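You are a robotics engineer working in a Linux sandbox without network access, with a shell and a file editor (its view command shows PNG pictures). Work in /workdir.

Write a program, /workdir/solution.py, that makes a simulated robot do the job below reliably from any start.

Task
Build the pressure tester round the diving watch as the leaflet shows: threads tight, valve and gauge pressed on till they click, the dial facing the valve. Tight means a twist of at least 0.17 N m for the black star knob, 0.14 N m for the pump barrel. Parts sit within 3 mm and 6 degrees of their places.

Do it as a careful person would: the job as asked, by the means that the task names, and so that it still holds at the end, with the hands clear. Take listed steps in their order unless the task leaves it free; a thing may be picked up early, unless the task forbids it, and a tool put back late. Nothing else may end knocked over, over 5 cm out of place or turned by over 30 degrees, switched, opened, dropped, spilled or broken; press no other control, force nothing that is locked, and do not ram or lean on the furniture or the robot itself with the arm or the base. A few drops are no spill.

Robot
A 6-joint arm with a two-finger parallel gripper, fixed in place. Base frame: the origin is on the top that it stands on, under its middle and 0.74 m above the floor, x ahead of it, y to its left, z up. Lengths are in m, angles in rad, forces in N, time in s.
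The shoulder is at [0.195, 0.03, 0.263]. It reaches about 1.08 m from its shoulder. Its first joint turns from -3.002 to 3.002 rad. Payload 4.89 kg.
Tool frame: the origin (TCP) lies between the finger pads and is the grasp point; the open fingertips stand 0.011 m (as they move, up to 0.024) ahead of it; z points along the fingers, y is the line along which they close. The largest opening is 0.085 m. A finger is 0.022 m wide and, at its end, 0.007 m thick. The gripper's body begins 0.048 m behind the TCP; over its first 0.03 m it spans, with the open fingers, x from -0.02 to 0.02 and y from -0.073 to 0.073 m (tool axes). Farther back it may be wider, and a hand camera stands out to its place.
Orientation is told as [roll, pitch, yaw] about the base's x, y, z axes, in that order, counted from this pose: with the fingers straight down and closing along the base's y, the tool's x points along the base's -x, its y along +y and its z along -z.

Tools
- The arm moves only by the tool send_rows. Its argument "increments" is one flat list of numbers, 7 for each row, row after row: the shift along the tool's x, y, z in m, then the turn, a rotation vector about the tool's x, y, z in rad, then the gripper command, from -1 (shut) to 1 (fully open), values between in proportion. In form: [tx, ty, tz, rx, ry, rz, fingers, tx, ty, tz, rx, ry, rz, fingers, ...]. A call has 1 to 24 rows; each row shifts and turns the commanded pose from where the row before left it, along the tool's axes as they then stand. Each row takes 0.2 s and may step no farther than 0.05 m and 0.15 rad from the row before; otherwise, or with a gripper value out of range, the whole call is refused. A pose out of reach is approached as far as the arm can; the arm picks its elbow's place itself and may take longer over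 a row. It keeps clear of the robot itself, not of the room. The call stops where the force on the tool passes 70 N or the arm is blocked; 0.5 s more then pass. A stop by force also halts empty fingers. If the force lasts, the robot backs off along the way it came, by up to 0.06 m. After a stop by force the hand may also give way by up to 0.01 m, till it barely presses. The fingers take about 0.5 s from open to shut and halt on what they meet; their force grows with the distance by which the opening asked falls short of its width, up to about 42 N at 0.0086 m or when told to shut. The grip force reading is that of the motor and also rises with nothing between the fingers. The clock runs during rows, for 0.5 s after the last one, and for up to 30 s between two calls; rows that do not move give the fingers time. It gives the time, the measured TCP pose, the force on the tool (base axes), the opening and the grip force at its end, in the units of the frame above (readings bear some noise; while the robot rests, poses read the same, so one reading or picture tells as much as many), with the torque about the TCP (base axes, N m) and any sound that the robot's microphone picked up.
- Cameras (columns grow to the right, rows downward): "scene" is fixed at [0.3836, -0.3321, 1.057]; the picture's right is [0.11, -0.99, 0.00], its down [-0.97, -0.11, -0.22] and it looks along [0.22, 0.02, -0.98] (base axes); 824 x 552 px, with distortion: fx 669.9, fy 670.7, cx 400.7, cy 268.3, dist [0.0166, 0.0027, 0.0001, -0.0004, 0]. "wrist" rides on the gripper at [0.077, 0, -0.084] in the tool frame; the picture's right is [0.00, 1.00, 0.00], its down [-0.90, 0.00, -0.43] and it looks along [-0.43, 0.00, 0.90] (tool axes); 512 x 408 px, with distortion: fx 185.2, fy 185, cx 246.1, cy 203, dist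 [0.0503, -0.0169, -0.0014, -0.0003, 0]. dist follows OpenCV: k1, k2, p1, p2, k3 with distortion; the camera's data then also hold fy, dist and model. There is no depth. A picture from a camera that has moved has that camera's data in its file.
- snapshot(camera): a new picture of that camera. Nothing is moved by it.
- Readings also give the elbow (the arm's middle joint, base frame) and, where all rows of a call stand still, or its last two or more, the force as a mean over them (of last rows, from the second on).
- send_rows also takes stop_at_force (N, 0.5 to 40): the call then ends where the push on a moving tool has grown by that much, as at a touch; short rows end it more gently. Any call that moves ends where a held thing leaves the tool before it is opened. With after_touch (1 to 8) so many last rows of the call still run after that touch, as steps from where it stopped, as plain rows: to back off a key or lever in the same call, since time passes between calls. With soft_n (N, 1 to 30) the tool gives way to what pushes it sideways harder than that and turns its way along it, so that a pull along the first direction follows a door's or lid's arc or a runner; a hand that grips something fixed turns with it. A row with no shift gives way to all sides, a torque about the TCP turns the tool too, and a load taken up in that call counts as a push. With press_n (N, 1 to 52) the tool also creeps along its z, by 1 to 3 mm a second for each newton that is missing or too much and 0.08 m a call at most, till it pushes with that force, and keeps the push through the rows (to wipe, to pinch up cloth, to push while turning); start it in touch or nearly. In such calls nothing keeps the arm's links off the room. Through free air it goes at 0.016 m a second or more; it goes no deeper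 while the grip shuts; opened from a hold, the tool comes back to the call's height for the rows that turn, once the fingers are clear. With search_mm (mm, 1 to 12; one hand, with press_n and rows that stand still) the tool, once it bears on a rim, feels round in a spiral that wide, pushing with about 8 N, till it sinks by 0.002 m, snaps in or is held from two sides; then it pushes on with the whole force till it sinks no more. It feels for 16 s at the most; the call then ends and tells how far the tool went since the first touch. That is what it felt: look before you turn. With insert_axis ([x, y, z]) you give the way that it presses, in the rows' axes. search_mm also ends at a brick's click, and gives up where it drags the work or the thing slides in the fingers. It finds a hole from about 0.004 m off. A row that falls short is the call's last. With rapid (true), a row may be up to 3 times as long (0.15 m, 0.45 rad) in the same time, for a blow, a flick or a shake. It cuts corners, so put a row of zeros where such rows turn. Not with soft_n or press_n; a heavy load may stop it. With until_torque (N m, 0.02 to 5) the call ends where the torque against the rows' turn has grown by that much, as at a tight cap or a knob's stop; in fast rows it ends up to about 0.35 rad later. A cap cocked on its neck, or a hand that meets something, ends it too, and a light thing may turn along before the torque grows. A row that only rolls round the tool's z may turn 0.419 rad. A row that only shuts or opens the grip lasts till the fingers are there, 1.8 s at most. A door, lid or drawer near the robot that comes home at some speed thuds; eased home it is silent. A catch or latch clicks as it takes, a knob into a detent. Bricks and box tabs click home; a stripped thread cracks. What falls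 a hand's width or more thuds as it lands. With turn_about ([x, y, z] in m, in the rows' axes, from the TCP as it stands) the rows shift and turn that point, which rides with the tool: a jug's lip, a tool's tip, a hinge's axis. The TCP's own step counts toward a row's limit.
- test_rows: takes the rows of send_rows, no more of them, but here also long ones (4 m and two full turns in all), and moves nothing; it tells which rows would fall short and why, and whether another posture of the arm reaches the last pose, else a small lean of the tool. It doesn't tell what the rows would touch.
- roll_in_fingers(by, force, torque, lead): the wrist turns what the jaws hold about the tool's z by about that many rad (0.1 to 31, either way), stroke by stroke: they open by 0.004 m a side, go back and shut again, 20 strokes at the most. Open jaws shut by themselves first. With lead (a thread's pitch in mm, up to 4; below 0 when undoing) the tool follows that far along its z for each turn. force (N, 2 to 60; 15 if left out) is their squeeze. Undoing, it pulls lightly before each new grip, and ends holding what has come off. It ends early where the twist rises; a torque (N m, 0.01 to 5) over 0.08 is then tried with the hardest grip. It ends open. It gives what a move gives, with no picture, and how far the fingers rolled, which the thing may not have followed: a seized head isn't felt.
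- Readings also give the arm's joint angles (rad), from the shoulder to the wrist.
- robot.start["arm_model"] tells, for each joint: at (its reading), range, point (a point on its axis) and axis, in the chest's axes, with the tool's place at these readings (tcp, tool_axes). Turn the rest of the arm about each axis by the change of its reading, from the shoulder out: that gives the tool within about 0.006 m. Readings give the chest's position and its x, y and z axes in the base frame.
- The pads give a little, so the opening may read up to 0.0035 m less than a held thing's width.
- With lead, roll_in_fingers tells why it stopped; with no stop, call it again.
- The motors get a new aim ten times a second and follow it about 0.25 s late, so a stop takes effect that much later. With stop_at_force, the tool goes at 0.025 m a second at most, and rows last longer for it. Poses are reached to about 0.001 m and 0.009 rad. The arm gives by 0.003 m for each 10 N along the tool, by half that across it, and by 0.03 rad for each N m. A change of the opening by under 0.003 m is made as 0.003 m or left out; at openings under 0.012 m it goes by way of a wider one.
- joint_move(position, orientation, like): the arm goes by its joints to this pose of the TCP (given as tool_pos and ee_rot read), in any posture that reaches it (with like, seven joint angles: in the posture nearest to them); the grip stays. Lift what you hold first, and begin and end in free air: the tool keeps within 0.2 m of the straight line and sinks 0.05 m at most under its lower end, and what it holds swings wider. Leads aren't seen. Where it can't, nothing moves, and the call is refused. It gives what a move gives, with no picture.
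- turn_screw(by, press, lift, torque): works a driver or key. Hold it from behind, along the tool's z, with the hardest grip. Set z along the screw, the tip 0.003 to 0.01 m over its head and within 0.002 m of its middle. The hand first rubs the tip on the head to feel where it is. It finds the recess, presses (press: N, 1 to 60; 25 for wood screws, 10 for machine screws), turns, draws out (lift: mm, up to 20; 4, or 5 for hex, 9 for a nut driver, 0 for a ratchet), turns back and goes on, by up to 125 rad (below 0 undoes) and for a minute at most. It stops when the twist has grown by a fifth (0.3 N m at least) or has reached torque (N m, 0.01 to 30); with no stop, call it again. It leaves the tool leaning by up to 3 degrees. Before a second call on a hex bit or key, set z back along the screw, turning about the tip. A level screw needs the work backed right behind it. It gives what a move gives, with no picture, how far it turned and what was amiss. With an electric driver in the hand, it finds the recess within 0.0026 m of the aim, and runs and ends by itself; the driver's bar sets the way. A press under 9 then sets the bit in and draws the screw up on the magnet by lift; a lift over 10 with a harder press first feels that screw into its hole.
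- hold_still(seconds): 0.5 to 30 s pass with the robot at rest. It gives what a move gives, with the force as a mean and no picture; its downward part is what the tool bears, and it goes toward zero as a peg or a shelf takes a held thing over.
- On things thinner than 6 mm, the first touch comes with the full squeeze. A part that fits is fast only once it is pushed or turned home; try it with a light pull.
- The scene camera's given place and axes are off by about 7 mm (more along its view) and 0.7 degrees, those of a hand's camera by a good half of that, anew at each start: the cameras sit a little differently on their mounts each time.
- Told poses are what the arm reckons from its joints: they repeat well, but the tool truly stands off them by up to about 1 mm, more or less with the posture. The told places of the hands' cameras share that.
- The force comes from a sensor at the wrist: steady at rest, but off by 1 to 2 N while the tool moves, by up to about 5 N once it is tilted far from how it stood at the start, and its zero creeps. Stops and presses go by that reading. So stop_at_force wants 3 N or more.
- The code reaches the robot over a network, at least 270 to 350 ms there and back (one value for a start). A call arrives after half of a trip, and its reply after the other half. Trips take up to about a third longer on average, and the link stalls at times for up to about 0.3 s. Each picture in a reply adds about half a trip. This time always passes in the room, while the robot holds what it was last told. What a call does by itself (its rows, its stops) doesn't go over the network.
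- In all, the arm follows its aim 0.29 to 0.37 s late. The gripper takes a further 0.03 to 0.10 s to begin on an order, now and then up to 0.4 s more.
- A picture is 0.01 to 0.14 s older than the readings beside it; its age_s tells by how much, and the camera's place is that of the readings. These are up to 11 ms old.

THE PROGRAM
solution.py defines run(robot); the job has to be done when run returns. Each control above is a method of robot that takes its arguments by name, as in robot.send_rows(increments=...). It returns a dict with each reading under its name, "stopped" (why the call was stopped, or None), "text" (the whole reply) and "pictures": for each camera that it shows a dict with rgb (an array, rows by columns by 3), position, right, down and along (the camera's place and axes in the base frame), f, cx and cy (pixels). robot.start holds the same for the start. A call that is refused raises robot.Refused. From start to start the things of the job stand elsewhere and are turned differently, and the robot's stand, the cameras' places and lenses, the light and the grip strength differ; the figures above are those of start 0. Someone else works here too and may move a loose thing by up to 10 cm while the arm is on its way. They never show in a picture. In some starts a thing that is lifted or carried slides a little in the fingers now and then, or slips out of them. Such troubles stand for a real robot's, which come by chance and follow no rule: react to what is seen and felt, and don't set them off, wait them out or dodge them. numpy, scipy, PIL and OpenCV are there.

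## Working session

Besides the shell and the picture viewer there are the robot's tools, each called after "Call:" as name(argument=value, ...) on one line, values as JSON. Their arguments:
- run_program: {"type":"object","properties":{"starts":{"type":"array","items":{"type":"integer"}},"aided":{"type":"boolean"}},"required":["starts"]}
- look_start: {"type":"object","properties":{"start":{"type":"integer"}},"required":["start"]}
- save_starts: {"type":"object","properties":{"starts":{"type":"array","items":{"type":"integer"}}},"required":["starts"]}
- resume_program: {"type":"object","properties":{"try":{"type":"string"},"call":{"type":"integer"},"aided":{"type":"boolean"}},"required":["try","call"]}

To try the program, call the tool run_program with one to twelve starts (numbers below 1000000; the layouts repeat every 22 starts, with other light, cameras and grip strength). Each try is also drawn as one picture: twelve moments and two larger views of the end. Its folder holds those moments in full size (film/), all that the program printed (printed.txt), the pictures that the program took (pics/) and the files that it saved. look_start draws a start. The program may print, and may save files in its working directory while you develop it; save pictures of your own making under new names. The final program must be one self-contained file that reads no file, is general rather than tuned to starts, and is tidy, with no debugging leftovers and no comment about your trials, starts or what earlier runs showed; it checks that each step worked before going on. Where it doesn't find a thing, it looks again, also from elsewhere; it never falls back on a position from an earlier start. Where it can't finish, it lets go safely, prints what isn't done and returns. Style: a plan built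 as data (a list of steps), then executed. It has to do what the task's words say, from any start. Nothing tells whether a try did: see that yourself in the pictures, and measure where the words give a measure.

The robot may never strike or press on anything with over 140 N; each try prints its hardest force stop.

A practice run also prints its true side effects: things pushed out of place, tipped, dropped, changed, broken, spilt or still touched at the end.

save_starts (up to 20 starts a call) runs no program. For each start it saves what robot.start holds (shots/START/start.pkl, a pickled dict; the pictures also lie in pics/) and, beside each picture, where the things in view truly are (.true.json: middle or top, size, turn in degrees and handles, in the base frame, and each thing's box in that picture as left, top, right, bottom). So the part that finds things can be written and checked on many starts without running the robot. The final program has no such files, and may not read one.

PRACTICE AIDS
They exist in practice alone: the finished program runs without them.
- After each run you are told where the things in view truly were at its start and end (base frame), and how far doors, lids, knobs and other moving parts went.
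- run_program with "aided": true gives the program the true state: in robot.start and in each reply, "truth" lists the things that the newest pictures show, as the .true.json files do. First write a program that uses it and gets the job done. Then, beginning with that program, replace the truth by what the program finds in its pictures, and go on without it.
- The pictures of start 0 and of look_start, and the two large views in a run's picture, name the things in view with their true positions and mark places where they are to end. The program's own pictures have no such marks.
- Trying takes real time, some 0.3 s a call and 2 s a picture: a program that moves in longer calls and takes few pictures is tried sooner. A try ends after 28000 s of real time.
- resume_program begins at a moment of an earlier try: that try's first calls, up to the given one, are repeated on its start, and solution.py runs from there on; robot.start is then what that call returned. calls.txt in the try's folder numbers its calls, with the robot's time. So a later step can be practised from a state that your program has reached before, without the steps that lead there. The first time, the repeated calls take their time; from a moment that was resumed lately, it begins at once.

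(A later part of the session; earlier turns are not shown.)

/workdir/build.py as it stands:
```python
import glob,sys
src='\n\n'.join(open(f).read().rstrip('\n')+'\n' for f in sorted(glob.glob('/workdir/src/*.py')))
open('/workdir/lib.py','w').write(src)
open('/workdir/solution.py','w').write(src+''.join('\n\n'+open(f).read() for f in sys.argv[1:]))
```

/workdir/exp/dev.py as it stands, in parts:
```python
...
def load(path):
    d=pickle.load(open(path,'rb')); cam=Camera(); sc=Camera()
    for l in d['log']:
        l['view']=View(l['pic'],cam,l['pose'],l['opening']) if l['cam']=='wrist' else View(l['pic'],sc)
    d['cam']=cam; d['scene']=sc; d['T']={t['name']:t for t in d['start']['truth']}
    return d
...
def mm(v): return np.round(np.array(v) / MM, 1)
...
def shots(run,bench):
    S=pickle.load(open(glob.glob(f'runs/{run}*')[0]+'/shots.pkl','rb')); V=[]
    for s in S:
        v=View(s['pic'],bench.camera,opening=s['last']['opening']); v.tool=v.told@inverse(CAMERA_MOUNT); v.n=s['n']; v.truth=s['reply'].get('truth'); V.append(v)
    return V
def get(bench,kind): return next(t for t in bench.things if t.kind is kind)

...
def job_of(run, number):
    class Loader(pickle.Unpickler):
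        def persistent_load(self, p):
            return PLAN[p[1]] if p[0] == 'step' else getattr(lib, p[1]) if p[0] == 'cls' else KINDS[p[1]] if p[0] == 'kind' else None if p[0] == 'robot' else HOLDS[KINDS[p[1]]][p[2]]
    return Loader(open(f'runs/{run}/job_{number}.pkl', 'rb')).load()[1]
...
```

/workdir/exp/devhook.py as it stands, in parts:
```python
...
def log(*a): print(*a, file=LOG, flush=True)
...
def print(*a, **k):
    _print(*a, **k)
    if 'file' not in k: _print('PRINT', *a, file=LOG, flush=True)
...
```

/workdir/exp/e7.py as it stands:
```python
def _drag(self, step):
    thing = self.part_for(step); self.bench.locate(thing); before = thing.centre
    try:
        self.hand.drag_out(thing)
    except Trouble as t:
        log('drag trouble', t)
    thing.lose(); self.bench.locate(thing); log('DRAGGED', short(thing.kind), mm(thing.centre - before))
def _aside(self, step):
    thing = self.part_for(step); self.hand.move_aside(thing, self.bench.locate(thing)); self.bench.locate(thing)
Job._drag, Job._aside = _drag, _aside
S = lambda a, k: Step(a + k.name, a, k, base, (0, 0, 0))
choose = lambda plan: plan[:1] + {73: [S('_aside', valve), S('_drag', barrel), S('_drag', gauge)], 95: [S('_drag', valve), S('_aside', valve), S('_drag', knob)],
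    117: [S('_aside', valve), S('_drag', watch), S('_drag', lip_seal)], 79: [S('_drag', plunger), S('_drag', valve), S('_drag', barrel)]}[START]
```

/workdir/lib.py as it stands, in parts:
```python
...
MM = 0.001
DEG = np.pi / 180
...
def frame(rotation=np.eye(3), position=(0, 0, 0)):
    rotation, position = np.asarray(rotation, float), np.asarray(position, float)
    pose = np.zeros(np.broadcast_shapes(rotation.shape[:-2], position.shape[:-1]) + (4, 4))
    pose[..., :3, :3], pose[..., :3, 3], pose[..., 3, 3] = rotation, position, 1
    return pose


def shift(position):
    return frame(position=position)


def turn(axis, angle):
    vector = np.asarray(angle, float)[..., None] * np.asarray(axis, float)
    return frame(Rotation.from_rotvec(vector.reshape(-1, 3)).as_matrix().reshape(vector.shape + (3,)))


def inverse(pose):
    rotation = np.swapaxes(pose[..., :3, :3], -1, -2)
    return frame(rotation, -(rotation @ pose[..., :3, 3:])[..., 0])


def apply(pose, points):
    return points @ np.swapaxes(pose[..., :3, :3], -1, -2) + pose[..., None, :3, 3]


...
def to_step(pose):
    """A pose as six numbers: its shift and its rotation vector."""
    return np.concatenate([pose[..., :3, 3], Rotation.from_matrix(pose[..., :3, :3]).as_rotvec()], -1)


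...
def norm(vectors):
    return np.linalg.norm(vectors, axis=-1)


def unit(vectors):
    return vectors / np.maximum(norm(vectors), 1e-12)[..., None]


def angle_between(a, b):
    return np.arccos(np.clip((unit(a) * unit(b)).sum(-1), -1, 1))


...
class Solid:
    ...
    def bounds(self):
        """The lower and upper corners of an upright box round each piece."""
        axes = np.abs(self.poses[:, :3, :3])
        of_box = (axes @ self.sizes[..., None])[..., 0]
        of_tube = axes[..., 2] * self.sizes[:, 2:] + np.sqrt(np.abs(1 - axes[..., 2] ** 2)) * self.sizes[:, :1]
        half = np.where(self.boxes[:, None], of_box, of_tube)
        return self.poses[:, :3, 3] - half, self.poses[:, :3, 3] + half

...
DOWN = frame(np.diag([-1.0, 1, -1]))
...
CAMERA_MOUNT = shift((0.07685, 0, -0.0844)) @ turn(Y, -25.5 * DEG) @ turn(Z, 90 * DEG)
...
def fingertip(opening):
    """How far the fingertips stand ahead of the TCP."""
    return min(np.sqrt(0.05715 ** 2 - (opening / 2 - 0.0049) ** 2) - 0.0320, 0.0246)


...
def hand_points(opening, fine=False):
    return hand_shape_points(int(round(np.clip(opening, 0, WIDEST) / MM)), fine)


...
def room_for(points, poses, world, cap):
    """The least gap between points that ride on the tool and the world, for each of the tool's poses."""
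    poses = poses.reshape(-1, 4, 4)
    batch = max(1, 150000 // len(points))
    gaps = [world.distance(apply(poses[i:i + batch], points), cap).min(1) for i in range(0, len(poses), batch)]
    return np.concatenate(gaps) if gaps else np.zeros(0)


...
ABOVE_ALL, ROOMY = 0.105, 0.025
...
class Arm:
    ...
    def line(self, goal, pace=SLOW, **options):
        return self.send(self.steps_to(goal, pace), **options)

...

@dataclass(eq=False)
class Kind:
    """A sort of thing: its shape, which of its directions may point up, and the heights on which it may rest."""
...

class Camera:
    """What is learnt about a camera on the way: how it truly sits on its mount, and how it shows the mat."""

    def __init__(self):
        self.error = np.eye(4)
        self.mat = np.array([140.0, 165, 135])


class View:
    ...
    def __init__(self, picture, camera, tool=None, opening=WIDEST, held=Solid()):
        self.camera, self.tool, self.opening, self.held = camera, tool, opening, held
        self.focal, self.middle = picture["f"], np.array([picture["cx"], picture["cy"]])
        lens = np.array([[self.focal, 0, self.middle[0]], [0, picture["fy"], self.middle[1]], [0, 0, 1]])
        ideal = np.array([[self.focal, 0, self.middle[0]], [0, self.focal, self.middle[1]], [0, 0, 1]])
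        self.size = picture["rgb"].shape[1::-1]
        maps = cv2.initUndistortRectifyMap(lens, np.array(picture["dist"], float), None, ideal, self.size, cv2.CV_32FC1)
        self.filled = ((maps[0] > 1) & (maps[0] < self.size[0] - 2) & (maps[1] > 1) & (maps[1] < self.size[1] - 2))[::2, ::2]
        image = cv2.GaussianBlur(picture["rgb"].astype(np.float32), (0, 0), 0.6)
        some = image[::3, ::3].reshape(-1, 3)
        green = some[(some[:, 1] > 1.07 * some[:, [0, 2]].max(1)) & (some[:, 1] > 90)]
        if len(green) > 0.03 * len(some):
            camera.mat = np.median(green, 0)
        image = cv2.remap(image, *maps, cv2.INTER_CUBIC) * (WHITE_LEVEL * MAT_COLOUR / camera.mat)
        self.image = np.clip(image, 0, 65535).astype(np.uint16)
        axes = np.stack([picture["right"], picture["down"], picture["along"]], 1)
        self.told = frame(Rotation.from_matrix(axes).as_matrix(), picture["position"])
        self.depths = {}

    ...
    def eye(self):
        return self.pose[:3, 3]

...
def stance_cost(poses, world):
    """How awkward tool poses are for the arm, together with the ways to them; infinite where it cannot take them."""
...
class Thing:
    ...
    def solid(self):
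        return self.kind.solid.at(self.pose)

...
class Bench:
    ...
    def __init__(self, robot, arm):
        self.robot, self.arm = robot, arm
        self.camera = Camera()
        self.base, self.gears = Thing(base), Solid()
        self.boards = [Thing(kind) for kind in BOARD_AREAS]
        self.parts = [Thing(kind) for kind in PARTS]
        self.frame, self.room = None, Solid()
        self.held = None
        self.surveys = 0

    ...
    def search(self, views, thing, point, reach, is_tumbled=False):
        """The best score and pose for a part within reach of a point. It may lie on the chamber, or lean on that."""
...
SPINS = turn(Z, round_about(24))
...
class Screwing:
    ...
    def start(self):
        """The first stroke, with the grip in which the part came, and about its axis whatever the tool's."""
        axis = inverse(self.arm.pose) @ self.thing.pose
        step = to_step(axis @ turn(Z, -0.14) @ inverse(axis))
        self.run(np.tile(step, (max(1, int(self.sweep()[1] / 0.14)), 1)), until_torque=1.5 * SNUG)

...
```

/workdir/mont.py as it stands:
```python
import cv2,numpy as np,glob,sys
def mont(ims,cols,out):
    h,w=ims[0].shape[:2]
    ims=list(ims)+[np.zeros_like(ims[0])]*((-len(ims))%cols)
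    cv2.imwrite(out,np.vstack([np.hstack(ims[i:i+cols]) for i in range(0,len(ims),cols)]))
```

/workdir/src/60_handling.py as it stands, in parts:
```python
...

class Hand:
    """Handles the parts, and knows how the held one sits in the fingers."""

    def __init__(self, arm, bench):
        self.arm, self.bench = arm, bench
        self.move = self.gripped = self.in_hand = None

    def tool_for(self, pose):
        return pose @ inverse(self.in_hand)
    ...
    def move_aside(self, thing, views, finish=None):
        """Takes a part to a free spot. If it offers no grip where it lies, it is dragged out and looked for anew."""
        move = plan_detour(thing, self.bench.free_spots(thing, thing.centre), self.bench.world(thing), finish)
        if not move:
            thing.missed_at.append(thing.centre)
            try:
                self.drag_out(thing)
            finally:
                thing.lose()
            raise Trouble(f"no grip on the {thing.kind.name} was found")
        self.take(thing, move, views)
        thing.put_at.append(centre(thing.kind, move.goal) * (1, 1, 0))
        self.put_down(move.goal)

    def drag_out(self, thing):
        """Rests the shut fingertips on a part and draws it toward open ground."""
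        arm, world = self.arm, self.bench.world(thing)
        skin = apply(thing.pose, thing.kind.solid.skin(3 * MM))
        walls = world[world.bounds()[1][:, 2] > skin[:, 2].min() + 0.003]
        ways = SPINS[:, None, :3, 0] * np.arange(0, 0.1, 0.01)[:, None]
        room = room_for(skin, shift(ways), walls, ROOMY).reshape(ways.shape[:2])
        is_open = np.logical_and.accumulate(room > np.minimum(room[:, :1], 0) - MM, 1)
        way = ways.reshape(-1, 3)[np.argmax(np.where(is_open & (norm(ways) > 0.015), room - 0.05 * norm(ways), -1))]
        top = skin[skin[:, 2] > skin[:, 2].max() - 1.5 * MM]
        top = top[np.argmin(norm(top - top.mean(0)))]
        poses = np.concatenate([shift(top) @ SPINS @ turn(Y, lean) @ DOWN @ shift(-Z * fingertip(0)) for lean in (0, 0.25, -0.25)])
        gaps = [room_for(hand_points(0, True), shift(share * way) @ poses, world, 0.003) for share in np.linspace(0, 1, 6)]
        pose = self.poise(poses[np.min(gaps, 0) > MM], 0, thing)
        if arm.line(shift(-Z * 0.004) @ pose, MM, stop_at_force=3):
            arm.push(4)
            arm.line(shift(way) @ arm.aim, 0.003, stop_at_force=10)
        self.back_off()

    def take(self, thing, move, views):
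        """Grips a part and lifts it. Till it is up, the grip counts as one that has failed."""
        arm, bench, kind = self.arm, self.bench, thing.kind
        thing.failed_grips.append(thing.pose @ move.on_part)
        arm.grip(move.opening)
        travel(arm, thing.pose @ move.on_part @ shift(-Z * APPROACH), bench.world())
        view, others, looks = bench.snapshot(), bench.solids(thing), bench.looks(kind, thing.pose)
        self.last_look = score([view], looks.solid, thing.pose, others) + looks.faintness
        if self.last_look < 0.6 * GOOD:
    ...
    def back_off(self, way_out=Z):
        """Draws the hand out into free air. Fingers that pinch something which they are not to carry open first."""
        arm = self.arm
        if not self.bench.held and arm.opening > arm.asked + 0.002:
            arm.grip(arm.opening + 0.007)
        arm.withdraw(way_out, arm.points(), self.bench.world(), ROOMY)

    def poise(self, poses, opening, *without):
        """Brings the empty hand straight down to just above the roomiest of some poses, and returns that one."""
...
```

```bash
cd /workdir && cat > exp/t80.py <<'E'
from dev import *
import json,re
for run in ['024_start73','024_start95','024_start117']:
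    S=pickle.load(open(f'runs/{run}/shots.pkl','rb'))
    L={int(l.split()[0]):l for l in open(f'runs/{run}/log.txt') if re.match(r'\d+ send',l)}
    for s in S[1:14]:
        l=L.get(s['n']-1)
        if not l or s['cam']!='wrist': continue
        pos=np.array([float(x) for x in re.search(r't\d+ \[(.*?)\]',l).group(1).split()])*MM
        p=s['pic']; told=frame(np.stack([p['right'],p['down'],p['along']],1),p['position'])
        tool=told@inverse(CAMERA_MOUNT)
        d=tool[:3,3]-pos
        print(run,s['n'],'world',mm(d),'tool',mm(tool[:3,:3].T@d), 'tilt',round(angle_between(tool[:3,2],-Z)/DEG))
E
python3 exp/t80.py; head -5 runs/024_start73/calls.txt | cut -c1-300; cat runs/024_start73/printed.txt | head
```

```text
024_start73 3 world [ 2.   0.1 -4.9] tool [-1.8 -0.9  4.9] tilt 0
024_start73 5 world [ 0.1 -5.2 -3.5] tool [-3.7  0.1  5.1] tilt 20
024_start73 7 world [-4.2 -0.9 -3.5] tool [-2.7  0.9  4.8] tilt 20
024_start73 10 world [ 0.3  3.  -3.5] tool [-1.7 -0.3  4.3] tilt 20
024_start73 12 world [ 4.3 -0.8 -3.7] tool [-2.8 -0.8  4.9] tilt 20
024_start73 14 world [ 0.8 -1.5 -5.7] tool [-3.3 -0.9  4.9] tilt 20
024_start73 16 world [ 2.7 -1.1 -4.9] tool [-2.8 -1.1  4.8] tilt 1
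024_start73 18 world [ 2.4  0.  -4.8] tool [-2.1 -1.2  4.8] tilt 0
024_start73 20 world [ 2.6 -0.7 -5. ] tool [-2.6 -0.7  5. ] tilt 0
024_start73 22 world [ 2.7 -1.8 -4.6] tool [-3.2 -0.3  4.7] tilt 0
024_start73 24 world [ 1.6 -3.2 -5.1] tool [-3.5 -0.2  5.1] tilt 0
024_start73 26 world [ 1.3 -3.  -4.8] tool [-3.2 -0.4  4.8] tilt 0
024_start73 28 world [ 1.4 -3.2 -4.9] tool [-3.5 -0.4  4.9] tilt 0
024_start95 3 world [-0.5 -0.4  0.5] tool [ 0.3 -0.6 -0.5] tilt 0
024_start95 5 world [-0.2 -1.4 -0.1] tool [ 1.3  0.2 -0.4] tilt 20
024_start95 8 world [ 0.1 -0.9 -0.1] tool [-0.3  0.8  0.2] tilt 20
024_start95 10 world [-0.4 -0.4  0.3] tool [-0.2 -0.5 -0.2] tilt 20
024_start95 12 world [-0.1 -0.8 -0.2] tool [ 0.6 -0.7  0. ] tilt 20
024_start95 14 world [-0.2 -0.9 -0. ] tool [-0.2 -0.9 -0.1] tilt 20
024_start95 16 world [-0.8 -1.2  0.5] tool [ 0.8 -1.2 -0.5] tilt 0
024_start95 18 world [-0.5 -1.1 -0.1] tool [ 1.  -0.7  0.1] tilt 0
024_start95 20 world [-0.4 -1.   0.2] tool [ 0.4 -1.  -0.2] tilt 0
024_start95 22 world [-0.3 -0.7  0.2] tool [-0.1 -0.8 -0.2] tilt 0
024_start95 24 world [-0.1 -0.9  0.2] tool [-0.7 -0.5 -0.2] tilt 0
024_start95 26 world [-0.1 -1.   0.3] tool [-0.8 -0.5 -0.3] tilt 0
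024_start95 28 world [-0.1 -0.7  0.1] tool [-0.6 -0.4 -0.1] tilt 0
024_start117 3 world [-0.6 -0.7  0.1] tool [ 0.8 -0.3 -0.1] tilt 0
024_start117 5 world [-0.8  0.  -0.1] tool [ 0.1 -0.8  0.1] tilt 20
024_start117 7 world [-0.6 -0.2  0.1] tool [-0.6  0.2  0.1] tilt 20
024_start117 10 world [-0.5 -0.2  0.4] tool [ 0.1  0.5 -0.5] tilt 20
024_start117 12 world [-0.6 -0.2  0.1] tool [ 0.5 -0.2 -0.3] tilt 20
024_start117 14 world [-0.5 -0.4  0. ] tool [ 0.3 -0.6  0. ] tilt 20
024_start117 16 world [-0.5 -0.6  0.2] tool [ 0.5 -0.6 -0.2] tilt 0
024_start117 18 world [-0.8  0.1  0.3] tool [ 0.7  0.5 -0.3] tilt 0
024_start117 20 world [-1.  -0.4  0. ] tool [ 1.  -0.4 -0. ] tilt 0
024_start117 22 world [-0.4 -0.5  0.3] tool [ 0.1 -0.6 -0.3] tilt 0
024_start117 24 world [-0.7 -0.2 -0.1] tool [ 0.2 -0.7  0.1] tilt 0
024_start117 26 world [-0.9  0.1  0.3] tool [ 0.5 -0.7 -0.3] tilt 0
024_start117 28 world [-0.7 -0.2 -0. ] tool [ 0.2 -0.7  0. ] tilt 0
1 0.2 s snapshot
2 4.2 s send_rows
3 4.5 s snapshot
4 9.3 s send_rows
5 9.6 s snapshot
_asidered bleed valve: the fingers did not shut on the red bleed valve as they should
_asidered bleed valve: the fingers did not shut on the red bleed valve as they should
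_asidered bleed valve: the fingers did not shut on the red bleed valve as they should
_asidered bleed valve: no room for the hand
_asidered bleed valve: no grip on the red bleed valve was found
_asidered bleed valve: no room for the hand
_asidered bleed valve: no room for the hand
_asidered bleed valve: no room for the hand
```

Call:
save_starts(starts=[73])

```text
shots/73: start.pkl, pics/000_scene.true.json, pics/000_wrist.true.json
```

Call:
save_starts(starts=[200,201,202,203,204,205,206,207,208,209,210,211,212,213,214,215,216,217,218,219])

```text
shots/200: start.pkl, pics/000_scene.true.json, pics/000_wrist.true.json
shots/201: start.pkl, pics/000_scene.true.json, pics/000_wrist.true.json
shots/202: start.pkl, pics/000_scene.true.json, pics/000_wrist.true.json
shots/203: start.pkl, pics/000_scene.true.json, pics/000_wrist.true.json
shots/204: start.pkl, pics/000_scene.true.json, pics/000_wrist.true.json
shots/205: start.pkl, pics/000_scene.true.json, pics/000_wrist.true.json
shots/206: start.pkl, pics/000_scene.true.json, pics/000_wrist.true.json
shots/207: start.pkl, pics/000_scene.true.json, pics/000_wrist.true.json
shots/208: start.pkl, pics/000_scene.true.json, pics/000_wrist.true.json
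shots/209: start.pkl, pics/000_scene.true.json, pics/000_wrist.true.json
shots/210: start.pkl, pics/000_scene.true.json, pics/000_wrist.true.json
shots/211: start.pkl, pics/000_scene.true.json, pics/000_wrist.true.json
shots/212: start.pkl, pics/000_scene.true.json, pics/000_wrist.true.json
shots/213: start.pkl, pics/000_scene.true.json, pics/000_wrist.true.json
shots/214: start.pkl, pics/000_scene.true.json, pics/000_wrist.true.json
shots/215: start.pkl, pics/000_scene.true.json, pics/000_wrist.true.json
shots/216: start.pkl, pics/000_scene.true.json, pics/000_wrist.true.json
shots/217: start.pkl, pics/000_scene.true.json, pics/000_wrist.true.json
shots/218: start.pkl, pics/000_scene.true.json, pics/000_wrist.true.json
shots/219: start.pkl, pics/000_scene.true.json, pics/000_wrist.true.json
```

Call:
save_starts(starts=[220,221,222,223,224,225,226,227,228,229,230,231,232,233,234,235,236,237,238,239])

```text
shots/220: start.pkl, pics/000_scene.true.json, pics/000_wrist.true.json
shots/221: start.pkl, pics/000_scene.true.json, pics/000_wrist.true.json
shots/222: start.pkl, pics/000_scene.true.json, pics/000_wrist.true.json
shots/223: start.pkl, pics/000_scene.true.json, pics/000_wrist.true.json
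shots/224: start.pkl, pics/000_scene.true.json, pics/000_wrist.true.json
shots/225: start.pkl, pics/000_scene.true.json, pics/000_wrist.true.json
shots/226: start.pkl, pics/000_scene.true.json, pics/000_wrist.true.json
shots/227: start.pkl, pics/000_scene.true.json, pics/000_wrist.true.json
shots/228: start.pkl, pics/000_scene.true.json, pics/000_wrist.true.json
shots/229: start.pkl, pics/000_scene.true.json, pics/000_wrist.true.json
shots/230: start.pkl, pics/000_scene.true.json, pics/000_wrist.true.json
shots/231: start.pkl, pics/000_scene.true.json, pics/000_wrist.true.json
shots/232: start.pkl, pics/000_scene.true.json, pics/000_wrist.true.json
shots/233: start.pkl, pics/000_scene.true.json, pics/000_wrist.true.json
shots/234: start.pkl, pics/000_scene.true.json, pics/000_wrist.true.json
shots/235: start.pkl, pics/000_scene.true.json, pics/000_wrist.true.json
shots/236: start.pkl, pics/000_scene.true.json, pics/000_wrist.true.json
shots/237: start.pkl, pics/000_scene.true.json, pics/000_wrist.true.json
shots/238: start.pkl, pics/000_scene.true.json, pics/000_wrist.true.json
shots/239: start.pkl, pics/000_scene.true.json, pics/000_wrist.true.json
```

```bash
cd /workdir && sed -n 130,249p src/40_view.py; cat src/45_search.py
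```

```text
    """How the edges of a shape lie against those in a picture."""
    points: np.ndarray
    pieces: np.ndarray
    slopes: np.ndarray
    offsets: np.ndarray
    weights: np.ndarray
    clear: np.ndarray


def match_edges(view, solid, pose, reach, others=Solid()):
    """Looks for the solid's edges in the picture, up to reach pixels from where they are expected."""
    eye = spot(inverse(pose), view.eye)
    points, ways, pieces = solid.outline(eye, solid.spacing)
    seen = view.sees(apply(pose, points))
    points, ways, pieces = points[seen], ways[seen], pieces[seen]
    around = others.between(view.eye, pose[:3, 3], solid.extent).at(inverse(pose))
    scene = solid + around[around.colours != GLASS]
    seen = scene[scene.colours != GLASS].cast(eye, points - eye)[0] > 1 - 0.8 * MM / norm(points - eye)
    points, ways, pieces = points[seen], ways[seen], pieces[seen]
    if not len(points):
        return None
    to_camera = inverse(view.pose) @ pose
    local, ways = apply(to_camera, points), ways @ to_camera[:3, :3].T
    flat = local[:, :2] / local[:, 2:]
    ahead = ways[:, :2] - flat * ways[:, 2:]
    across = unit(ahead)[:, ::-1] * (1, -1)
    slopes = np.hstack([across, -(across * flat).sum(1, keepdims=True)]) * view.focal / local[:, 2:]
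    steps = np.arange(-2 * reach - 3, 2 * reach + 4) / 2
    pixels = (view.focal * flat + view.middle)[:, None] + steps[:, None] * across[:, None]
    profile = sum(view.sample(pixels + side * unit(ahead)[:, None]) for side in (-1, 0, 1)) / 3

    change = (profile[:, 2:] - profile[:, :-2]) / WHITE_LEVEL
    grey = change.mean(-1, keepdims=True)
    contrast = norm(grey + (change - grey) * np.where(np.isin(solid.colours[pieces], (GLASS, RIM)), 4, 2)[:, None, None])
    before, here, after = contrast[:, 1:-3], contrast[:, 2:-2], contrast[:, 3:-1]

    beside = view.rays(pixels[:, 2 * reach + 3 + np.array([-2, 2])]) @ pose[:3, :3]
    first, second = solid.colour_of(solid.cast(eye, beside)[1]).T
    agreement = 1
    for own, other, side in ((first, second, profile[:, :-6]), (second, first, profile[:, 6:])):
        fits = np.where((own == NOTHING)[:, None], 0.4 - 0.6 * likeness(side, other[:, None]), likeness(side, own[:, None]))
        agreement = agreement * np.clip(0.65 + 0.55 * fits, 0.15, 1)

    strength = np.where((here > before) & (here >= after), here ** 2 / (here ** 2 + 0.06 ** 2), 0) * agreement
    steps = steps[3:-3]
    best = np.arange(len(points)), (strength * here ** 0.3 * np.exp(-0.7 * (steps / reach) ** 2)).argmax(1)
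    offsets = steps[best[1]] + 0.25 * (after - before)[best] / np.maximum((2 * here - before - after)[best], 1e-6)
    clear = np.minimum(norm(ahead) * 1.5, 1) * np.where(first == second, 0.25, 1)
    return Match(points, pieces, slopes, np.where(strength[best] > 0, offsets, 0), strength[best] * clear, clear)


def spread_of(shift_mm, turn_deg):
    """The information matrix for a pose that is known to so much along and about its axes."""
    return np.diag(np.concatenate([np.broadcast_to(shift_mm, 3) * MM, np.broadcast_to(turn_deg, 3) * DEG]) ** -2.0)


LOOSE = spread_of(5, 8)
MOUNT = spread_of(4, 0.5)


def fit(views, solid, pose, reaches=(5, 4, 3, 2, 2), known=LOOSE, others=Solid(), camera=None):
    """The pose at which the solid's edges fit the pictures best. A camera's mount is corrected with it."""
    prior = pose
    for reach in reaches:
        rows, offsets, weights = [np.zeros((0, 12))], [np.zeros(0)], [np.zeros(0)]
        for view in views:
            match = match_edges(view, solid, pose, reach, others)
            if match:
                to_camera = inverse(view.pose) @ pose
                own = match.slopes @ to_camera[:3, :3]
                mount = -np.hstack([match.slopes, np.cross(apply(to_camera, match.points), match.slopes)])
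                rows.append(np.hstack([own, np.cross(match.points, own), mount * (view.camera is camera)]))
                offsets.append(match.offsets)
                weights.append(match.weights)
        rows, offsets, weights = np.concatenate(rows), np.concatenate(offsets), np.concatenate(weights)
        held = block_diag(known, MOUNT)
        pull = -held @ np.concatenate([to_step(inverse(prior) @ pose), to_step(camera.error if camera else np.eye(4))])
        step = np.zeros(12)
        for width in np.array([1.5, 0.9, 0.6, 0.45]) * reach:
            trust = weights / (1 + ((offsets - rows @ step) / width) ** 2) ** 2
            step = np.linalg.solve((rows.T * trust) @ rows + held, rows.T @ (trust * offsets) + pull)
        pose = pose @ from_step(step[:6])
        if camera:
            camera.error = camera.error @ from_step(step[6:])
    return pose


def edge_score(views, solid, pose, others=Solid()):
    """The share of the solid's edges that the pictures show where they should be."""
    matches = [match for match in (match_edges(view, solid, pose, 2, others) for view in views) if match]
    found = sum((match.weights * np.exp(-match.offsets ** 2)).sum() for match in matches)
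    return found / (sum(match.clear.sum() for match in matches) + 5)


def colour_score(views, solid, pose, others=Solid()):
    """How well the pictures show the solid's colours inside its outline, and others just outside: -1 to 1."""
    placed, inside, outside = solid.at(pose), [], []
    for view in views:
        pixels = view.project(apply(pose, solid.edges(solid.spacing)[0]))[0]
        low, high = np.maximum(pixels.min(0) - 5, 0), np.minimum(pixels.max(0) + 5, view.size)
        if np.any(high - low < 8):
            continue
        stride = max(1, np.sqrt(np.prod(high - low)) / 45)
        grid = np.stack(np.meshgrid(*[np.arange(a, b, stride) for a, b in zip(low, high)]), -1)
        rays = view.rays(grid)
        depth, piece = placed.cast(view.eye, rays)
        if np.all(piece == NOTHING):
            continue
        gap, nearest = ndimage.distance_transform_edt(piece == NOTHING, return_indices=True)
        around = others.between(view.eye, pose[:3, 3], solid.extent)
        cover = np.minimum(around[around.colours != GLASS].cast(view.eye, rays)[0], view.free_depth(grid))
        seen = depth[tuple(nearest)] < cover + 2 * MM
        fits = likeness(view.sample(grid), solid.colours[piece[tuple(nearest)]])
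        inside.extend(fits[seen & (gap == 0)])
        outside.extend(-fits[seen & (gap * stride > 1.5) & (gap <= max(1.5, 4 / stride))])
    return 0.65 * np.sum(inside) / (len(inside) + 20) + 0.35 * np.sum(outside) / (len(outside) + 20)


def score(views, solid, pose, others=Solid()):
    return (edge_score(views, solid, pose, others) + colour_score(views, solid, pose, others)) / 2
# ---------------------------------------------------------------- searching the pictures

class Volume:
    """A block of space in which each cell knows how well the pictures show it in each colour."""

    def __init__(self, views, origin, low, high, grain, masked=Solid()):
        self.views, self.grain = views, grain
        self.corner = origin @ shift(low)
        self.shape = tuple(np.ceil((np.array(high) - low) / grain).astype(int)[::-1] + 1)
        self.shades = [shade_index(view.image).astype(np.int32) for view in views]
        self.planes = [self.warps(view, masked) for view in views]
        self.known = {}

    def warps(self, view, masked):
        """For each level of cells: the map from cells to pixels, and how well the camera sees each cell."""
        to_camera = (inverse(view.pose) @ self.corner)[:3] * ([self.grain] * 3 + [1])
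        to_pixels = np.array([[view.focal, 0, view.middle[0]], [0, view.focal, view.middle[1]], [0, 0, 1]]) @ to_camera
        depth = to_camera[2, 0] * np.arange(self.shape[2]) + to_camera[2, 1] * np.arange(self.shape[1])[:, None]
        hidden = masked.cast(view.eye, view.rays(view.grid()))[1] != NOTHING
        depths, planes = np.where(ndimage.binary_dilation(hidden), 0, view.free_depths()), []
        for level in range(self.shape[0]):
            warp = np.stack([to_pixels[:, 0], to_pixels[:, 1], to_pixels[:, 2] * level + to_pixels[:, 3]], 1)
            free = self.warped(depths, np.diag([0.5, 0.5, 1]) @ warp)
            away = depth + warp[2, 2]
            planes.append((warp, np.where((away > 0.02) & (away < free), np.minimum(view.focal / away, 1500) ** 2 / 1e4, 0).astype(np.uint8)))
        return planes

    def warped(self, image, warp):
        return cv2.warpPerspective(image, warp, self.shape[:0:-1], flags=cv2.INTER_LINEAR | cv2.WARP_INVERSE_MAP)

    def places(self, colour):
        """The middles of the lowest level's cells that have a colour."""
        return apply(self.corner, np.argwhere(self.cells(colour)[:1] > 30)[:, ::-1] * self.grain)

    def cells(self, colour):
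        if colour not in self.known:
            total, count = np.zeros((2,) + self.shape, np.float32)
            for shades, planes in zip(self.shades, self.planes):
                image = np.take(likeness_table()[:, colour], shades) / np.float32(100) - 1
                for level, (warp, seen) in enumerate(planes):
                    total[level] += self.warped(image, warp) * seen
                    count[level] += seen
            self.known[colour] = np.round(100 * total / (count + 5)).astype(np.int8)
        return self.known[colour]


@lru_cache(None)
def patterns(kind):
    """For each way that a kind of thing may lie: its pose, and points on it and round it with colours and weights."""
    found, random = [], np.random.default_rng(0)
    for up in kind.ups:
        pose = swing(up, Z) @ shift(-kind.solid.middle)
        pose = shift(-Z * kind.solid.at(pose).bounds()[0][:, 2].min()) @ pose
        solid = kind.solid.at(pose)
        reach = np.abs(solid.bounds())[..., :2].max() + 2.5 * kind.grain
        grid = np.stack(np.meshgrid(*[np.linspace(-reach, reach, 48)] * 2, solid.middle[2:]), -1)[:, :, 0]
        points, colours = [], []
        for way in -tilts(Z, 25)[::-2]:
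            depth, piece = solid.cast(grid - way, np.broadcast_to(way, grid.shape))
            hit = piece != NOTHING
            points.extend(grid[hit] + (depth[hit, None] - 1) * way)
            colours.extend(solid.colours[piece[hit]])
        gap, nearest = ndimage.distance_transform_edt(~hit, return_indices=True)
        rim = np.abs(gap * 2 * reach / 47 - 1.6 * kind.grain) < 0.6 * kind.grain
        points, colours = np.array(points)[np.not_equal(colours, STEEL)], np.array(colours)[np.not_equal(colours, STEEL)]
        on, off = random.permutation(len(points))[:90], random.permutation(rim.sum())[:45]
        anchor = np.argmax([np.sum(colours[norm(points - point) < 1.5 * kind.grain] == colour) * np.mean(colours == colour)
                            for point, colour in zip(points[on], colours[on])])
        on[[0, anchor]] = on[[anchor, 0]]
        halo = (grid + Z * (1 - depth[tuple(nearest)])[..., None])[rim][off]
        weights = np.bincount(colours[on])[colours[on]] ** -0.35
        found.append((pose, np.vstack([points[on], halo]), np.append(colours[on], solid.colours[piece[tuple(nearest)]][rim][off]),
                      np.append(0.65 * weights / weights.sum(), np.full(len(off), -0.35 / len(off)))))
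    return found


def matches(volume, kind, allowed, more_floors=()):
    """The rough poses in which a kind of thing suits the colours in a volume, and how well."""
    found, shape = [], np.array(volume.shape[::-1])
    for (pose, points, colours, weights), floor in itertools.product(patterns(kind), kind.floors + more_floors):
        angles = round_about(1 if kind.folds != 1 and abs(pose[2, 2]) > 0.99 else kind.turns)
        pose, points = shift(Z * floor * MM) @ pose, points + Z * (floor * MM - volume.corner[2, 3])
        offsets = np.round(apply(turn(Z, angles), points) / volume.grain).astype(int)
        offsets[..., 2] = np.clip(offsets[..., 2], 0, shape[2] - 1)
        anchors = np.argwhere(volume.cells(colours[0])[offsets[0, 0, 2]] > 0)[:, ::-1]
        turned = np.repeat(np.arange(len(angles)), len(anchors))
        places = (anchors - offsets[:, :1, :2]).reshape(-1, 2)
        total = np.zeros(len(places))
        for number, (colour, weight) in enumerate(zip(colours, weights)):
            x, y = np.clip(places + offsets[turned, number, :2], 0, shape[:2] - 1).T
            total += volume.cells(colour)[offsets[0, number, 2], y, x] * (weight / 100)
            if number in (5, 15, 40):
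                keep = total > (-0.25 if number < 40 else 0) * weights[:number + 1].sum()
                places, turned, total = places[keep], turned[keep], total[keep]
        best = np.argsort(-total)[:min(np.sum(total > 0), 3000)]
        table = volume.corner @ shift(-Z * volume.corner[2, 3])
        poses = table @ shift(np.pad(places[best] * volume.grain, ((0, 0), (0, 1)))) @ turn(Z, angles)[turned[best]] @ pose
        keep = allowed(poses, floor) if allowed else slice(None)
        found.append((total[best][keep], poses[keep]))
    return [np.concatenate(column) for column in zip(*found)]


def likeliest(kind, totals, poses, count):
    """The best of the poses that differ from each other."""
    best = []
    while len(best) < count and len(totals):
        best.append(poses[totals.argmax()])
        keep = ~alike(kind, poses, best[-1])
        totals, poses = totals[keep], poses[keep]
    return best


def guesses(volume, kind, count, allowed=None):
    return likeliest(kind, *matches(volume, kind, allowed), count)


def centre(kind, poses):
    return spot(poses, kind.solid.middle)


def alike(kind, poses, pose, angle=35 * DEG):
    """Whether poses are much the same as a pose."""
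    near = norm(centre(kind, poses) - centre(kind, pose)) < 8 * kind.solid.spacing
    near &= poses[..., :3, 2] @ pose[:3, 2] > np.cos(angle)
    return near & (poses[..., :3, 0] @ pose[:3, 0] > np.cos(angle)) if kind.folds == 1 else near


def best_views(views, point, count, radius=0.02):
    """The views that show the space round a point largest."""
    probes = point + radius * np.vstack([np.zeros(3), X, -X, Y, -Y])
    merit = [view.sees(probes).mean() ** 2 * view.focal / norm(point - view.eye) for view in views]
    return [views[i] for i in np.argsort(merit)[::-1][:count] if merit[i] > 0]


def refine(views, kind, pose, others=Solid(), reaches=None):
    """A rough pose made exact, with its score."""
    known = spread_of((15, 15, 0.5), (0.1, 0.1, 8)) if kind.ups is UPRIGHT else LOOSE
    centred = kind.solid.centred
    reaches = reaches or (10, 7) * (kind.name == cylinder.name) + (5, 3, 2, 2)
    results = []
    for angle in (0, np.pi / kind.folds) if kind.folds > 1 else (0,):
        start = pose @ turn(Z, angle) @ shift(kind.solid.middle)
        fitted = fit(views, centred, start, reaches, known, others)
        results.append((score(views, centred, fitted, others) + kind.faintness, fitted @ shift(-kind.solid.middle)))
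    return max(results, key=lambda result: result[0])
```

```bash
cd /workdir && cat > exp/t80.py <<'E'
from dev import *
import os
out=[]
for s in sorted(map(int,os.listdir('shots'))):
    r=pickle.load(open(f'shots/{s}/start.pkl','rb')); p=r['pictures']['wrist']
    pose=frame(Rotation.from_euler("xyz", r["ee_rot"]).as_matrix(), r["tool_pos"]) @ DOWN
    told=frame(Rotation.from_matrix(np.stack([p['right'],p['down'],p['along']],1)).as_matrix(),p['position'])
    tool=told@inverse(CAMERA_MOUNT)
    d=tool[:3,3]-pose[:3,3]
    out.append((s,*mm(d),norm(to_step(inverse(pose)@tool)[3:])/DEG,p['f'],angle_between(pose[:3,2],-Z)/DEG))
out=np.array(out)
print('n',len(out),'z range',np.percentile(out[:,3],[0,2,10,50,90,100]),'xy',np.percentile(np.hypot(out[:,1],out[:,2]),[0,10,50,90,100]),'rot',out[:,4].max(),'f',set(out[:,5]),'tilt',out[:,6].max())
print(out[(np.abs(out[:,3]-0.25)>0.5)|(np.hypot(out[:,1],out[:,2])>1.5)])
E
python3 exp/t80.py
```

```text
n 81 z range [-4.8  -1.04  0.    0.2   0.4   0.5 ] xy [0.316 0.539 0.854 1.14  3.102] rot 0.17302443750959243 f {np.float64(185.2)} tilt 0.30854703810454553
[[  9.     -0.1     0.5    -0.8     0.133 185.2     0.162]
 [ 73.      2.9    -1.1    -4.8     0.097 185.2     0.   ]
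 [211.      0.1     0.3    -1.4     0.12  185.2     0.   ]]
```

```bash
cd /workdir && cat > exp/p72.py <<'E'
from exp.sub import sub
sub('40', '''    """What is learnt about a camera on the way: how it truly sits on its mount, and how it shows the mat."""

    def __init__(self):
        self.error = np.eye(4)
        self.mat = np.array([140.0, 165, 135])
''', '''    """What is learnt about a camera: how far its told place lies ahead of its mount, how it truly sits, and how it shows the mat."""
    ahead: float = 0
    error: np.ndarray = field(default_factory=frame)
    mat: tuple = (140, 165, 135)
''')
sub('40', 'class Camera:', '@dataclass(eq=False)\nclass Camera:')
sub('40', '''picture["position"])
''', '''picture["position"]) @ shift(-Z * camera.ahead)
''')
sub('55', '''        self.camera = Camera()
''', '''        picture = robot.start["pictures"]["wrist"]
        self.camera = Camera(max(0, (picture["position"][2] - (arm.pose @ CAMERA_MOUNT)[2, 3]) / picture["along"][2]))
''')
s = open('src/60_handling.py').read()
a, b = s.index('    def drag_out(self'), s.index('    def take(self')
s = s[:a] + '''    def shove(self, thing):
        """Pushes a part toward open ground with the side of the shut fingers, from another side each time."""
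        arm, world = self.arm, self.bench.world(thing)
        skin = apply(thing.pose, thing.kind.solid.skin(3 * MM))
        for way in open_ways(skin, world):
            poses = behind(skin, unit(way))
            for failed in thing.failed_grips:
                poses = poses[norm((poses - failed)[:, :2, 3]) > 0.008]
            for share in np.linspace(0, 1, 6):
                poses = poses[room_for(hand_points(0, True), shift(share * way) @ poses, world, 0.003) > 1.5 * MM]
            if np.isfinite(stance_cost(poses, world)).any():
                thing.failed_grips.append(self.poise(poses, 0))
                if arm.line(thing.failed_grips[-1], MM, stop_at_force=3):
                    arm.line(shift(Z * 1.5 * MM) @ arm.pose)
                arm.line(shift(way + 0.005 * unit(way)) @ arm.pose, 0.004, stop_at_force=8)
                arm.line(shift(-0.003 * unit(way)) @ arm.pose)
                return self.back_off()

''' + s[b:]
s = s.replace('self.drag_out(thing)', 'self.shove(thing)').replace('it is dragged out and', 'it is pushed out and')
s = s.replace('''class Hand:''', '''def open_ways(skin, world):
    """Level shifts by which a part can slide into the open, the best first."""
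    walls = world[world.bounds()[1][:, 2] > skin[:, 2].min() + 0.003]
    ways = SPINS[:, None, :3, 0] * np.arange(0, 0.1, 0.01)[:, None]
    room = room_for(skin, shift(ways), walls, ROOMY).reshape(ways.shape[:2])
    is_open = np.logical_and.accumulate(room > np.minimum(room[:, :1], 0) - 2 * MM, 1)
    merit = np.where(is_open & (norm(ways) > 0.015), room - 0.05 * norm(ways), -1)
    return [ways[i, merit[i].argmax()] for i in np.argsort(-merit.max(1)) if merit[i].max() > -1]


def behind(skin, way):
    """Poses in which the shut fingers stand just behind a part, ready to push it along a way."""
    low, high = skin[:, 2].min(), skin[:, 2].max()
    poses = np.concatenate([SPINS @ turn(Y, lean * DEG) @ DOWN @ shift(-Z * fingertip(0)) for lean in (0, 20, -20, 40, -40)])
    points, found = apply(poses, hand_points(0, True)), []
    for level in (low + 0.0025, max(low + 0.0025, min(high - 0.003, low + 0.011))):
        places = skin.mean(0) * (1, 1, 0) + np.outer(level - points[..., 2].min(1), Z)
        placed = points + places[:, None]
        front = np.where(placed[..., 2] < high + 0.003, placed @ way, -np.inf).max(1)
        found.append(shift(places + np.outer((skin @ way).min() - front - 0.003, way)) @ poses)
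    return np.concatenate(found)


class Hand:''')
open('src/60_handling.py', 'w').write(s)
E
python3 -m exp.p72 && python3 build.py exp/devhook.py && cat > exp/t81.py <<'E'
from dev import *
for run,kinds in (('024_start73',(valve,barrel,gauge)),('024_start95',(knob,watch,lip_seal,ring,plunger))):
    j=job_of(run,1); b=j.bench
    for k in kinds:
        t=next(p for p in b.parts if p.kind is k); world=b.world(t); skin=apply(t.pose,k.solid.skin(3*MM)); t0=time.time()
        for n,way in enumerate(open_ways(skin,world)):
            poses=behind(skin,unit(way))
            for share in np.linspace(0,1,6):
                poses=poses[room_for(hand_points(0,True),shift(share*way)@poses,world,0.003)>1.5*MM]
            c=stance_cost(poses,world)
            if np.isfinite(c).any():
                p=poses[c.argmin()]; print(k.name,n,mm(way),len(poses),mm(p[:3,3]-t.centre),round(angle_between(p[:3,2],-Z)/DEG),round(time.time()-t0,1)); break
        else: print(k.name,'none',round(time.time()-t0,1))
E
python3 exp/t81.py
```

```text
red bleed valve 2 [ 14.1 -14.1   0. ] 18 [-11.   32.6  21.8] 40 0.5
pump barrel 0 [-20.   0.   0.] 118 [26.4 -0.4 22.7] 0 0.3
pressure gauge 0 [ 17.3 -10.    0. ] 95 [-44.5  27.3  17.4] 0 0.5
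black star knob 0 [20.  0.  0.] 143 [-25.8  -0.   18.9] 0 0.6
diving watch 8 [ 40.  -69.3   0. ] 2 [-24.3  27.1  25.5] 20 0.8
orange lip seal 0 [20.  0.  0.] 223 [-38.5   2.2  29.9] 20 0.4
black seal ring 0 [20.  0.  0.] 240 [-31.7  -7.9  26.9] 40 0.4
pump plunger 0 [20.  0.  0.] 116 [-35.9   0.1 -17.9] 0 0.4
```

```bash
cd /workdir && sed -i 's/drag_out/shove/' exp/e7.py && sed -i "s/73: \[S('_aside', valve), S('_drag', barrel), S('_drag', gauge)\]/73: [S('_aside', valve), S('_drag', barrel)]/" exp/e7.py && python3 build.py exp/devhook.py exp/e7.py
```

```text
(no output)
```

Call:
run_program(starts=[73,95,117], aided=true)

```text
start 73: the program ran to its end; ended at 267 s after 113 calls; force stops 0; side effects: none; picture: runs/028_start73/film.png
truly, at the start (base frame, m): tester base middle [0.578, -0.243, 0.067], turned -45.0 degrees; black seal ring middle [0.305, -0.082, 0.019], turned -32.0 degrees; watch stand middle [0.615, -0.047, 0.02], turned -147.0 degrees; diving watch middle [0.345, -0.171, 0.012], turned 25.0 degrees; clear cylinder middle [0.49, 0.02, 0.048], turned -32.0 degrees; orange lip seal middle [0.408, 0.091, 0.014], turned 68.0 degrees; chamber lid middle [0.775, -0.281, 0.033], turned -159.0 degrees; pump plunger middle [0.919, -0.27, 0.045], turned 130.0 degrees; black star knob middle [0.664, -0.149, 0.016], turned 9.0 degrees; black star knob middle [0.79, -0.158, 0.008], turned 176.0 degrees; black star knob middle [0.499, -0.32, 0.008], turned -60.0 degrees; pressure gauge middle [0.693, -0.085, 0.01], turned 73.0 degrees; red bleed valve middle [0.634, -0.199, 0.007], turned -126.0 degrees; pump barrel middle [0.563, -0.424, 0.013], turned -180.0 degrees
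truly, at the end (base frame, m): tester base middle [0.578, -0.243, 0.067], turned -45.0 degrees; black seal ring middle [0.305, -0.082, 0.019], turned -32.0 degrees; watch stand middle [0.615, -0.047, 0.02], turned -147.0 degrees; clear cylinder middle [0.49, 0.02, 0.048], turned -32.0 degrees; orange lip seal middle [0.408, 0.091, 0.014], turned 68.0 degrees; chamber lid middle [0.775, -0.281, 0.033], turned -159.0 degrees; pump plunger middle [0.919, -0.27, 0.045], turned 130.0 degrees; black star knob middle [0.664, -0.149, 0.016], turned 9.0 degrees; black star knob middle [0.79, -0.158, 0.008], turned 176.0 degrees; black star knob middle [0.499, -0.32, 0.008], turned -60.0 degrees; pressure gauge middle [0.693, -0.085, 0.01], turned 73.0 degrees; red bleed valve middle [0.547, -0.079, 0.007], turned 99.0 degrees; pump barrel middle [0.547, -0.424, 0.013], turned 180.0 degrees; pump board middle [0.784, -0.353, 0.022], turned -45.0 degrees; knob board middle [0.659, -0.151, 0.004], turned -47.0 degrees; mainspring barrel middle [0.853, -0.559, 0.029], turned -45.0 degrees

start 95: the program ran to its end; ended at 407 s after 170 calls; force stops 0; side effects: none; picture: runs/028_start95/film.png
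truly, at the start (base frame, m): tester base middle [0.578, -0.243, 0.067], turned -45.0 degrees; black seal ring middle [0.305, -0.082, 0.019], turned -32.0 degrees; watch stand middle [0.615, -0.047, 0.02], turned -147.0 degrees; diving watch middle [0.345, -0.171, 0.012], turned 25.0 degrees; clear cylinder middle [0.49, 0.02, 0.048], turned -32.0 degrees; orange lip seal middle [0.408, 0.091, 0.014], turned 68.0 degrees; chamber lid middle [0.775, -0.281, 0.033], turned -159.0 degrees; pump plunger middle [0.919, -0.27, 0.045], turned 130.0 degrees; black star knob middle [0.664, -0.149, 0.016], turned 9.0 degrees; black star knob middle [0.79, -0.158, 0.008], turned 176.0 degrees; black star knob middle [0.499, -0.32, 0.008], turned -60.0 degrees; pressure gauge middle [0.693, -0.085, 0.01], turned 73.0 degrees; red bleed valve middle [0.634, -0.199, 0.007], turned -126.0 degrees; pump barrel middle [0.563, -0.424, 0.013], turned -180.0 degrees; seal board middle [0.403, -0.031, 0.01], turned -32.0 degrees; pressure tester leaflet middle [0.821, 0.0, 0.133], turned -45.0 degrees
truly, at the end (base frame, m): tester base middle [0.578, -0.243, 0.067], turned -45.0 degrees; black seal ring middle [0.305, -0.082, 0.019], turned -32.0 degrees; watch stand middle [0.615, -0.047, 0.02], turned -147.0 degrees; diving watch middle [0.345, -0.171, 0.012], turned 25.0 degrees; clear cylinder middle [0.49, 0.02, 0.048], turned -32.0 degrees; orange lip seal middle [0.408, 0.091, 0.014], turned 68.0 degrees; chamber lid middle [0.775, -0.281, 0.033], turned -159.0 degrees; pump plunger middle [0.919, -0.27, 0.045], turned 130.0 degrees; black star knob middle [0.664, -0.149, 0.016], turned 9.0 degrees; black star knob middle [0.79, -0.158, 0.008], turned 176.0 degrees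; black star knob middle [0.512, -0.316, 0.008], turned -45.0 degrees; pressure gauge middle [0.693, -0.085, 0.01], turned 73.0 degrees; red bleed valve middle [0.547, -0.061, 0.007], turned 132.0 degrees; pump barrel middle [0.563, -0.424, 0.013], turned -180.0 degrees; knob board middle [0.659, -0.151, 0.004], turned -47.0 degrees; pump board middle [0.784, -0.353, 0.022], turned -45.0 degrees

start 117: the program ran to its end; ended at 356 s after 145 calls; force stops 0; side effects: none; picture: runs/028_start117/film.png
truly, at the start (base frame, m): tester base middle [0.578, -0.243, 0.067], turned -45.0 degrees; black seal ring middle [0.305, -0.082, 0.019], turned -32.0 degrees; watch stand middle [0.615, -0.047, 0.02], turned -147.0 degrees; diving watch middle [0.345, -0.171, 0.012], turned 25.0 degrees; clear cylinder middle [0.49, 0.02, 0.048], turned -32.0 degrees; orange lip seal middle [0.408, 0.091, 0.014], turned 68.0 degrees; chamber lid middle [0.775, -0.281, 0.033], turned -159.0 degrees; pump plunger middle [0.919, -0.27, 0.045], turned 130.0 degrees; black star knob middle [0.664, -0.149, 0.016], turned 9.0 degrees; black star knob middle [0.79, -0.158, 0.008], turned 176.0 degrees; black star knob middle [0.499, -0.32, 0.008], turned -60.0 degrees; pressure gauge middle [0.693, -0.085, 0.01], turned 73.0 degrees; red bleed valve middle [0.634, -0.199, 0.007], turned -126.0 degrees; pump barrel middle [0.563, -0.424, 0.013], turned -180.0 degrees; seal board middle [0.403, -0.031, 0.01], turned -32.0 degrees; knob board middle [0.659, -0.151, 0.004], turned -47.0 degrees
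truly, at the end (base frame, m): tester base middle [0.578, -0.243, 0.067], turned -45.0 degrees; black seal ring middle [0.306, -0.082, 0.019], turned -32.0 degrees; watch stand middle [0.615, -0.047, 0.02], turned -147.0 degrees; diving watch middle [0.325, -0.182, 0.007], turned 34.0 degrees; clear cylinder middle [0.49, 0.02, 0.048], turned -32.0 degrees; orange lip seal middle [0.413, 0.091, 0.014], turned 68.0 degrees; chamber lid middle [0.775, -0.281, 0.033], turned -159.0 degrees; pump plunger middle [0.919, -0.27, 0.045], turned 130.0 degrees; black star knob middle [0.664, -0.149, 0.016], turned 9.0 degrees; black star knob middle [0.79, -0.158, 0.008], turned 176.0 degrees; black star knob middle [0.499, -0.32, 0.008], turned -60.0 degrees; pressure gauge middle [0.693, -0.085, 0.01], turned 73.0 degrees; red bleed valve middle [0.547, -0.064, 0.007], turned 97.0 degrees; pump barrel middle [0.563, -0.424, 0.013], turned -180.0 degrees; seal board middle [0.403, -0.031, 0.01], turned -32.0 degrees; knob board middle [0.659, -0.151, 0.004], turned -47.0 degrees
```

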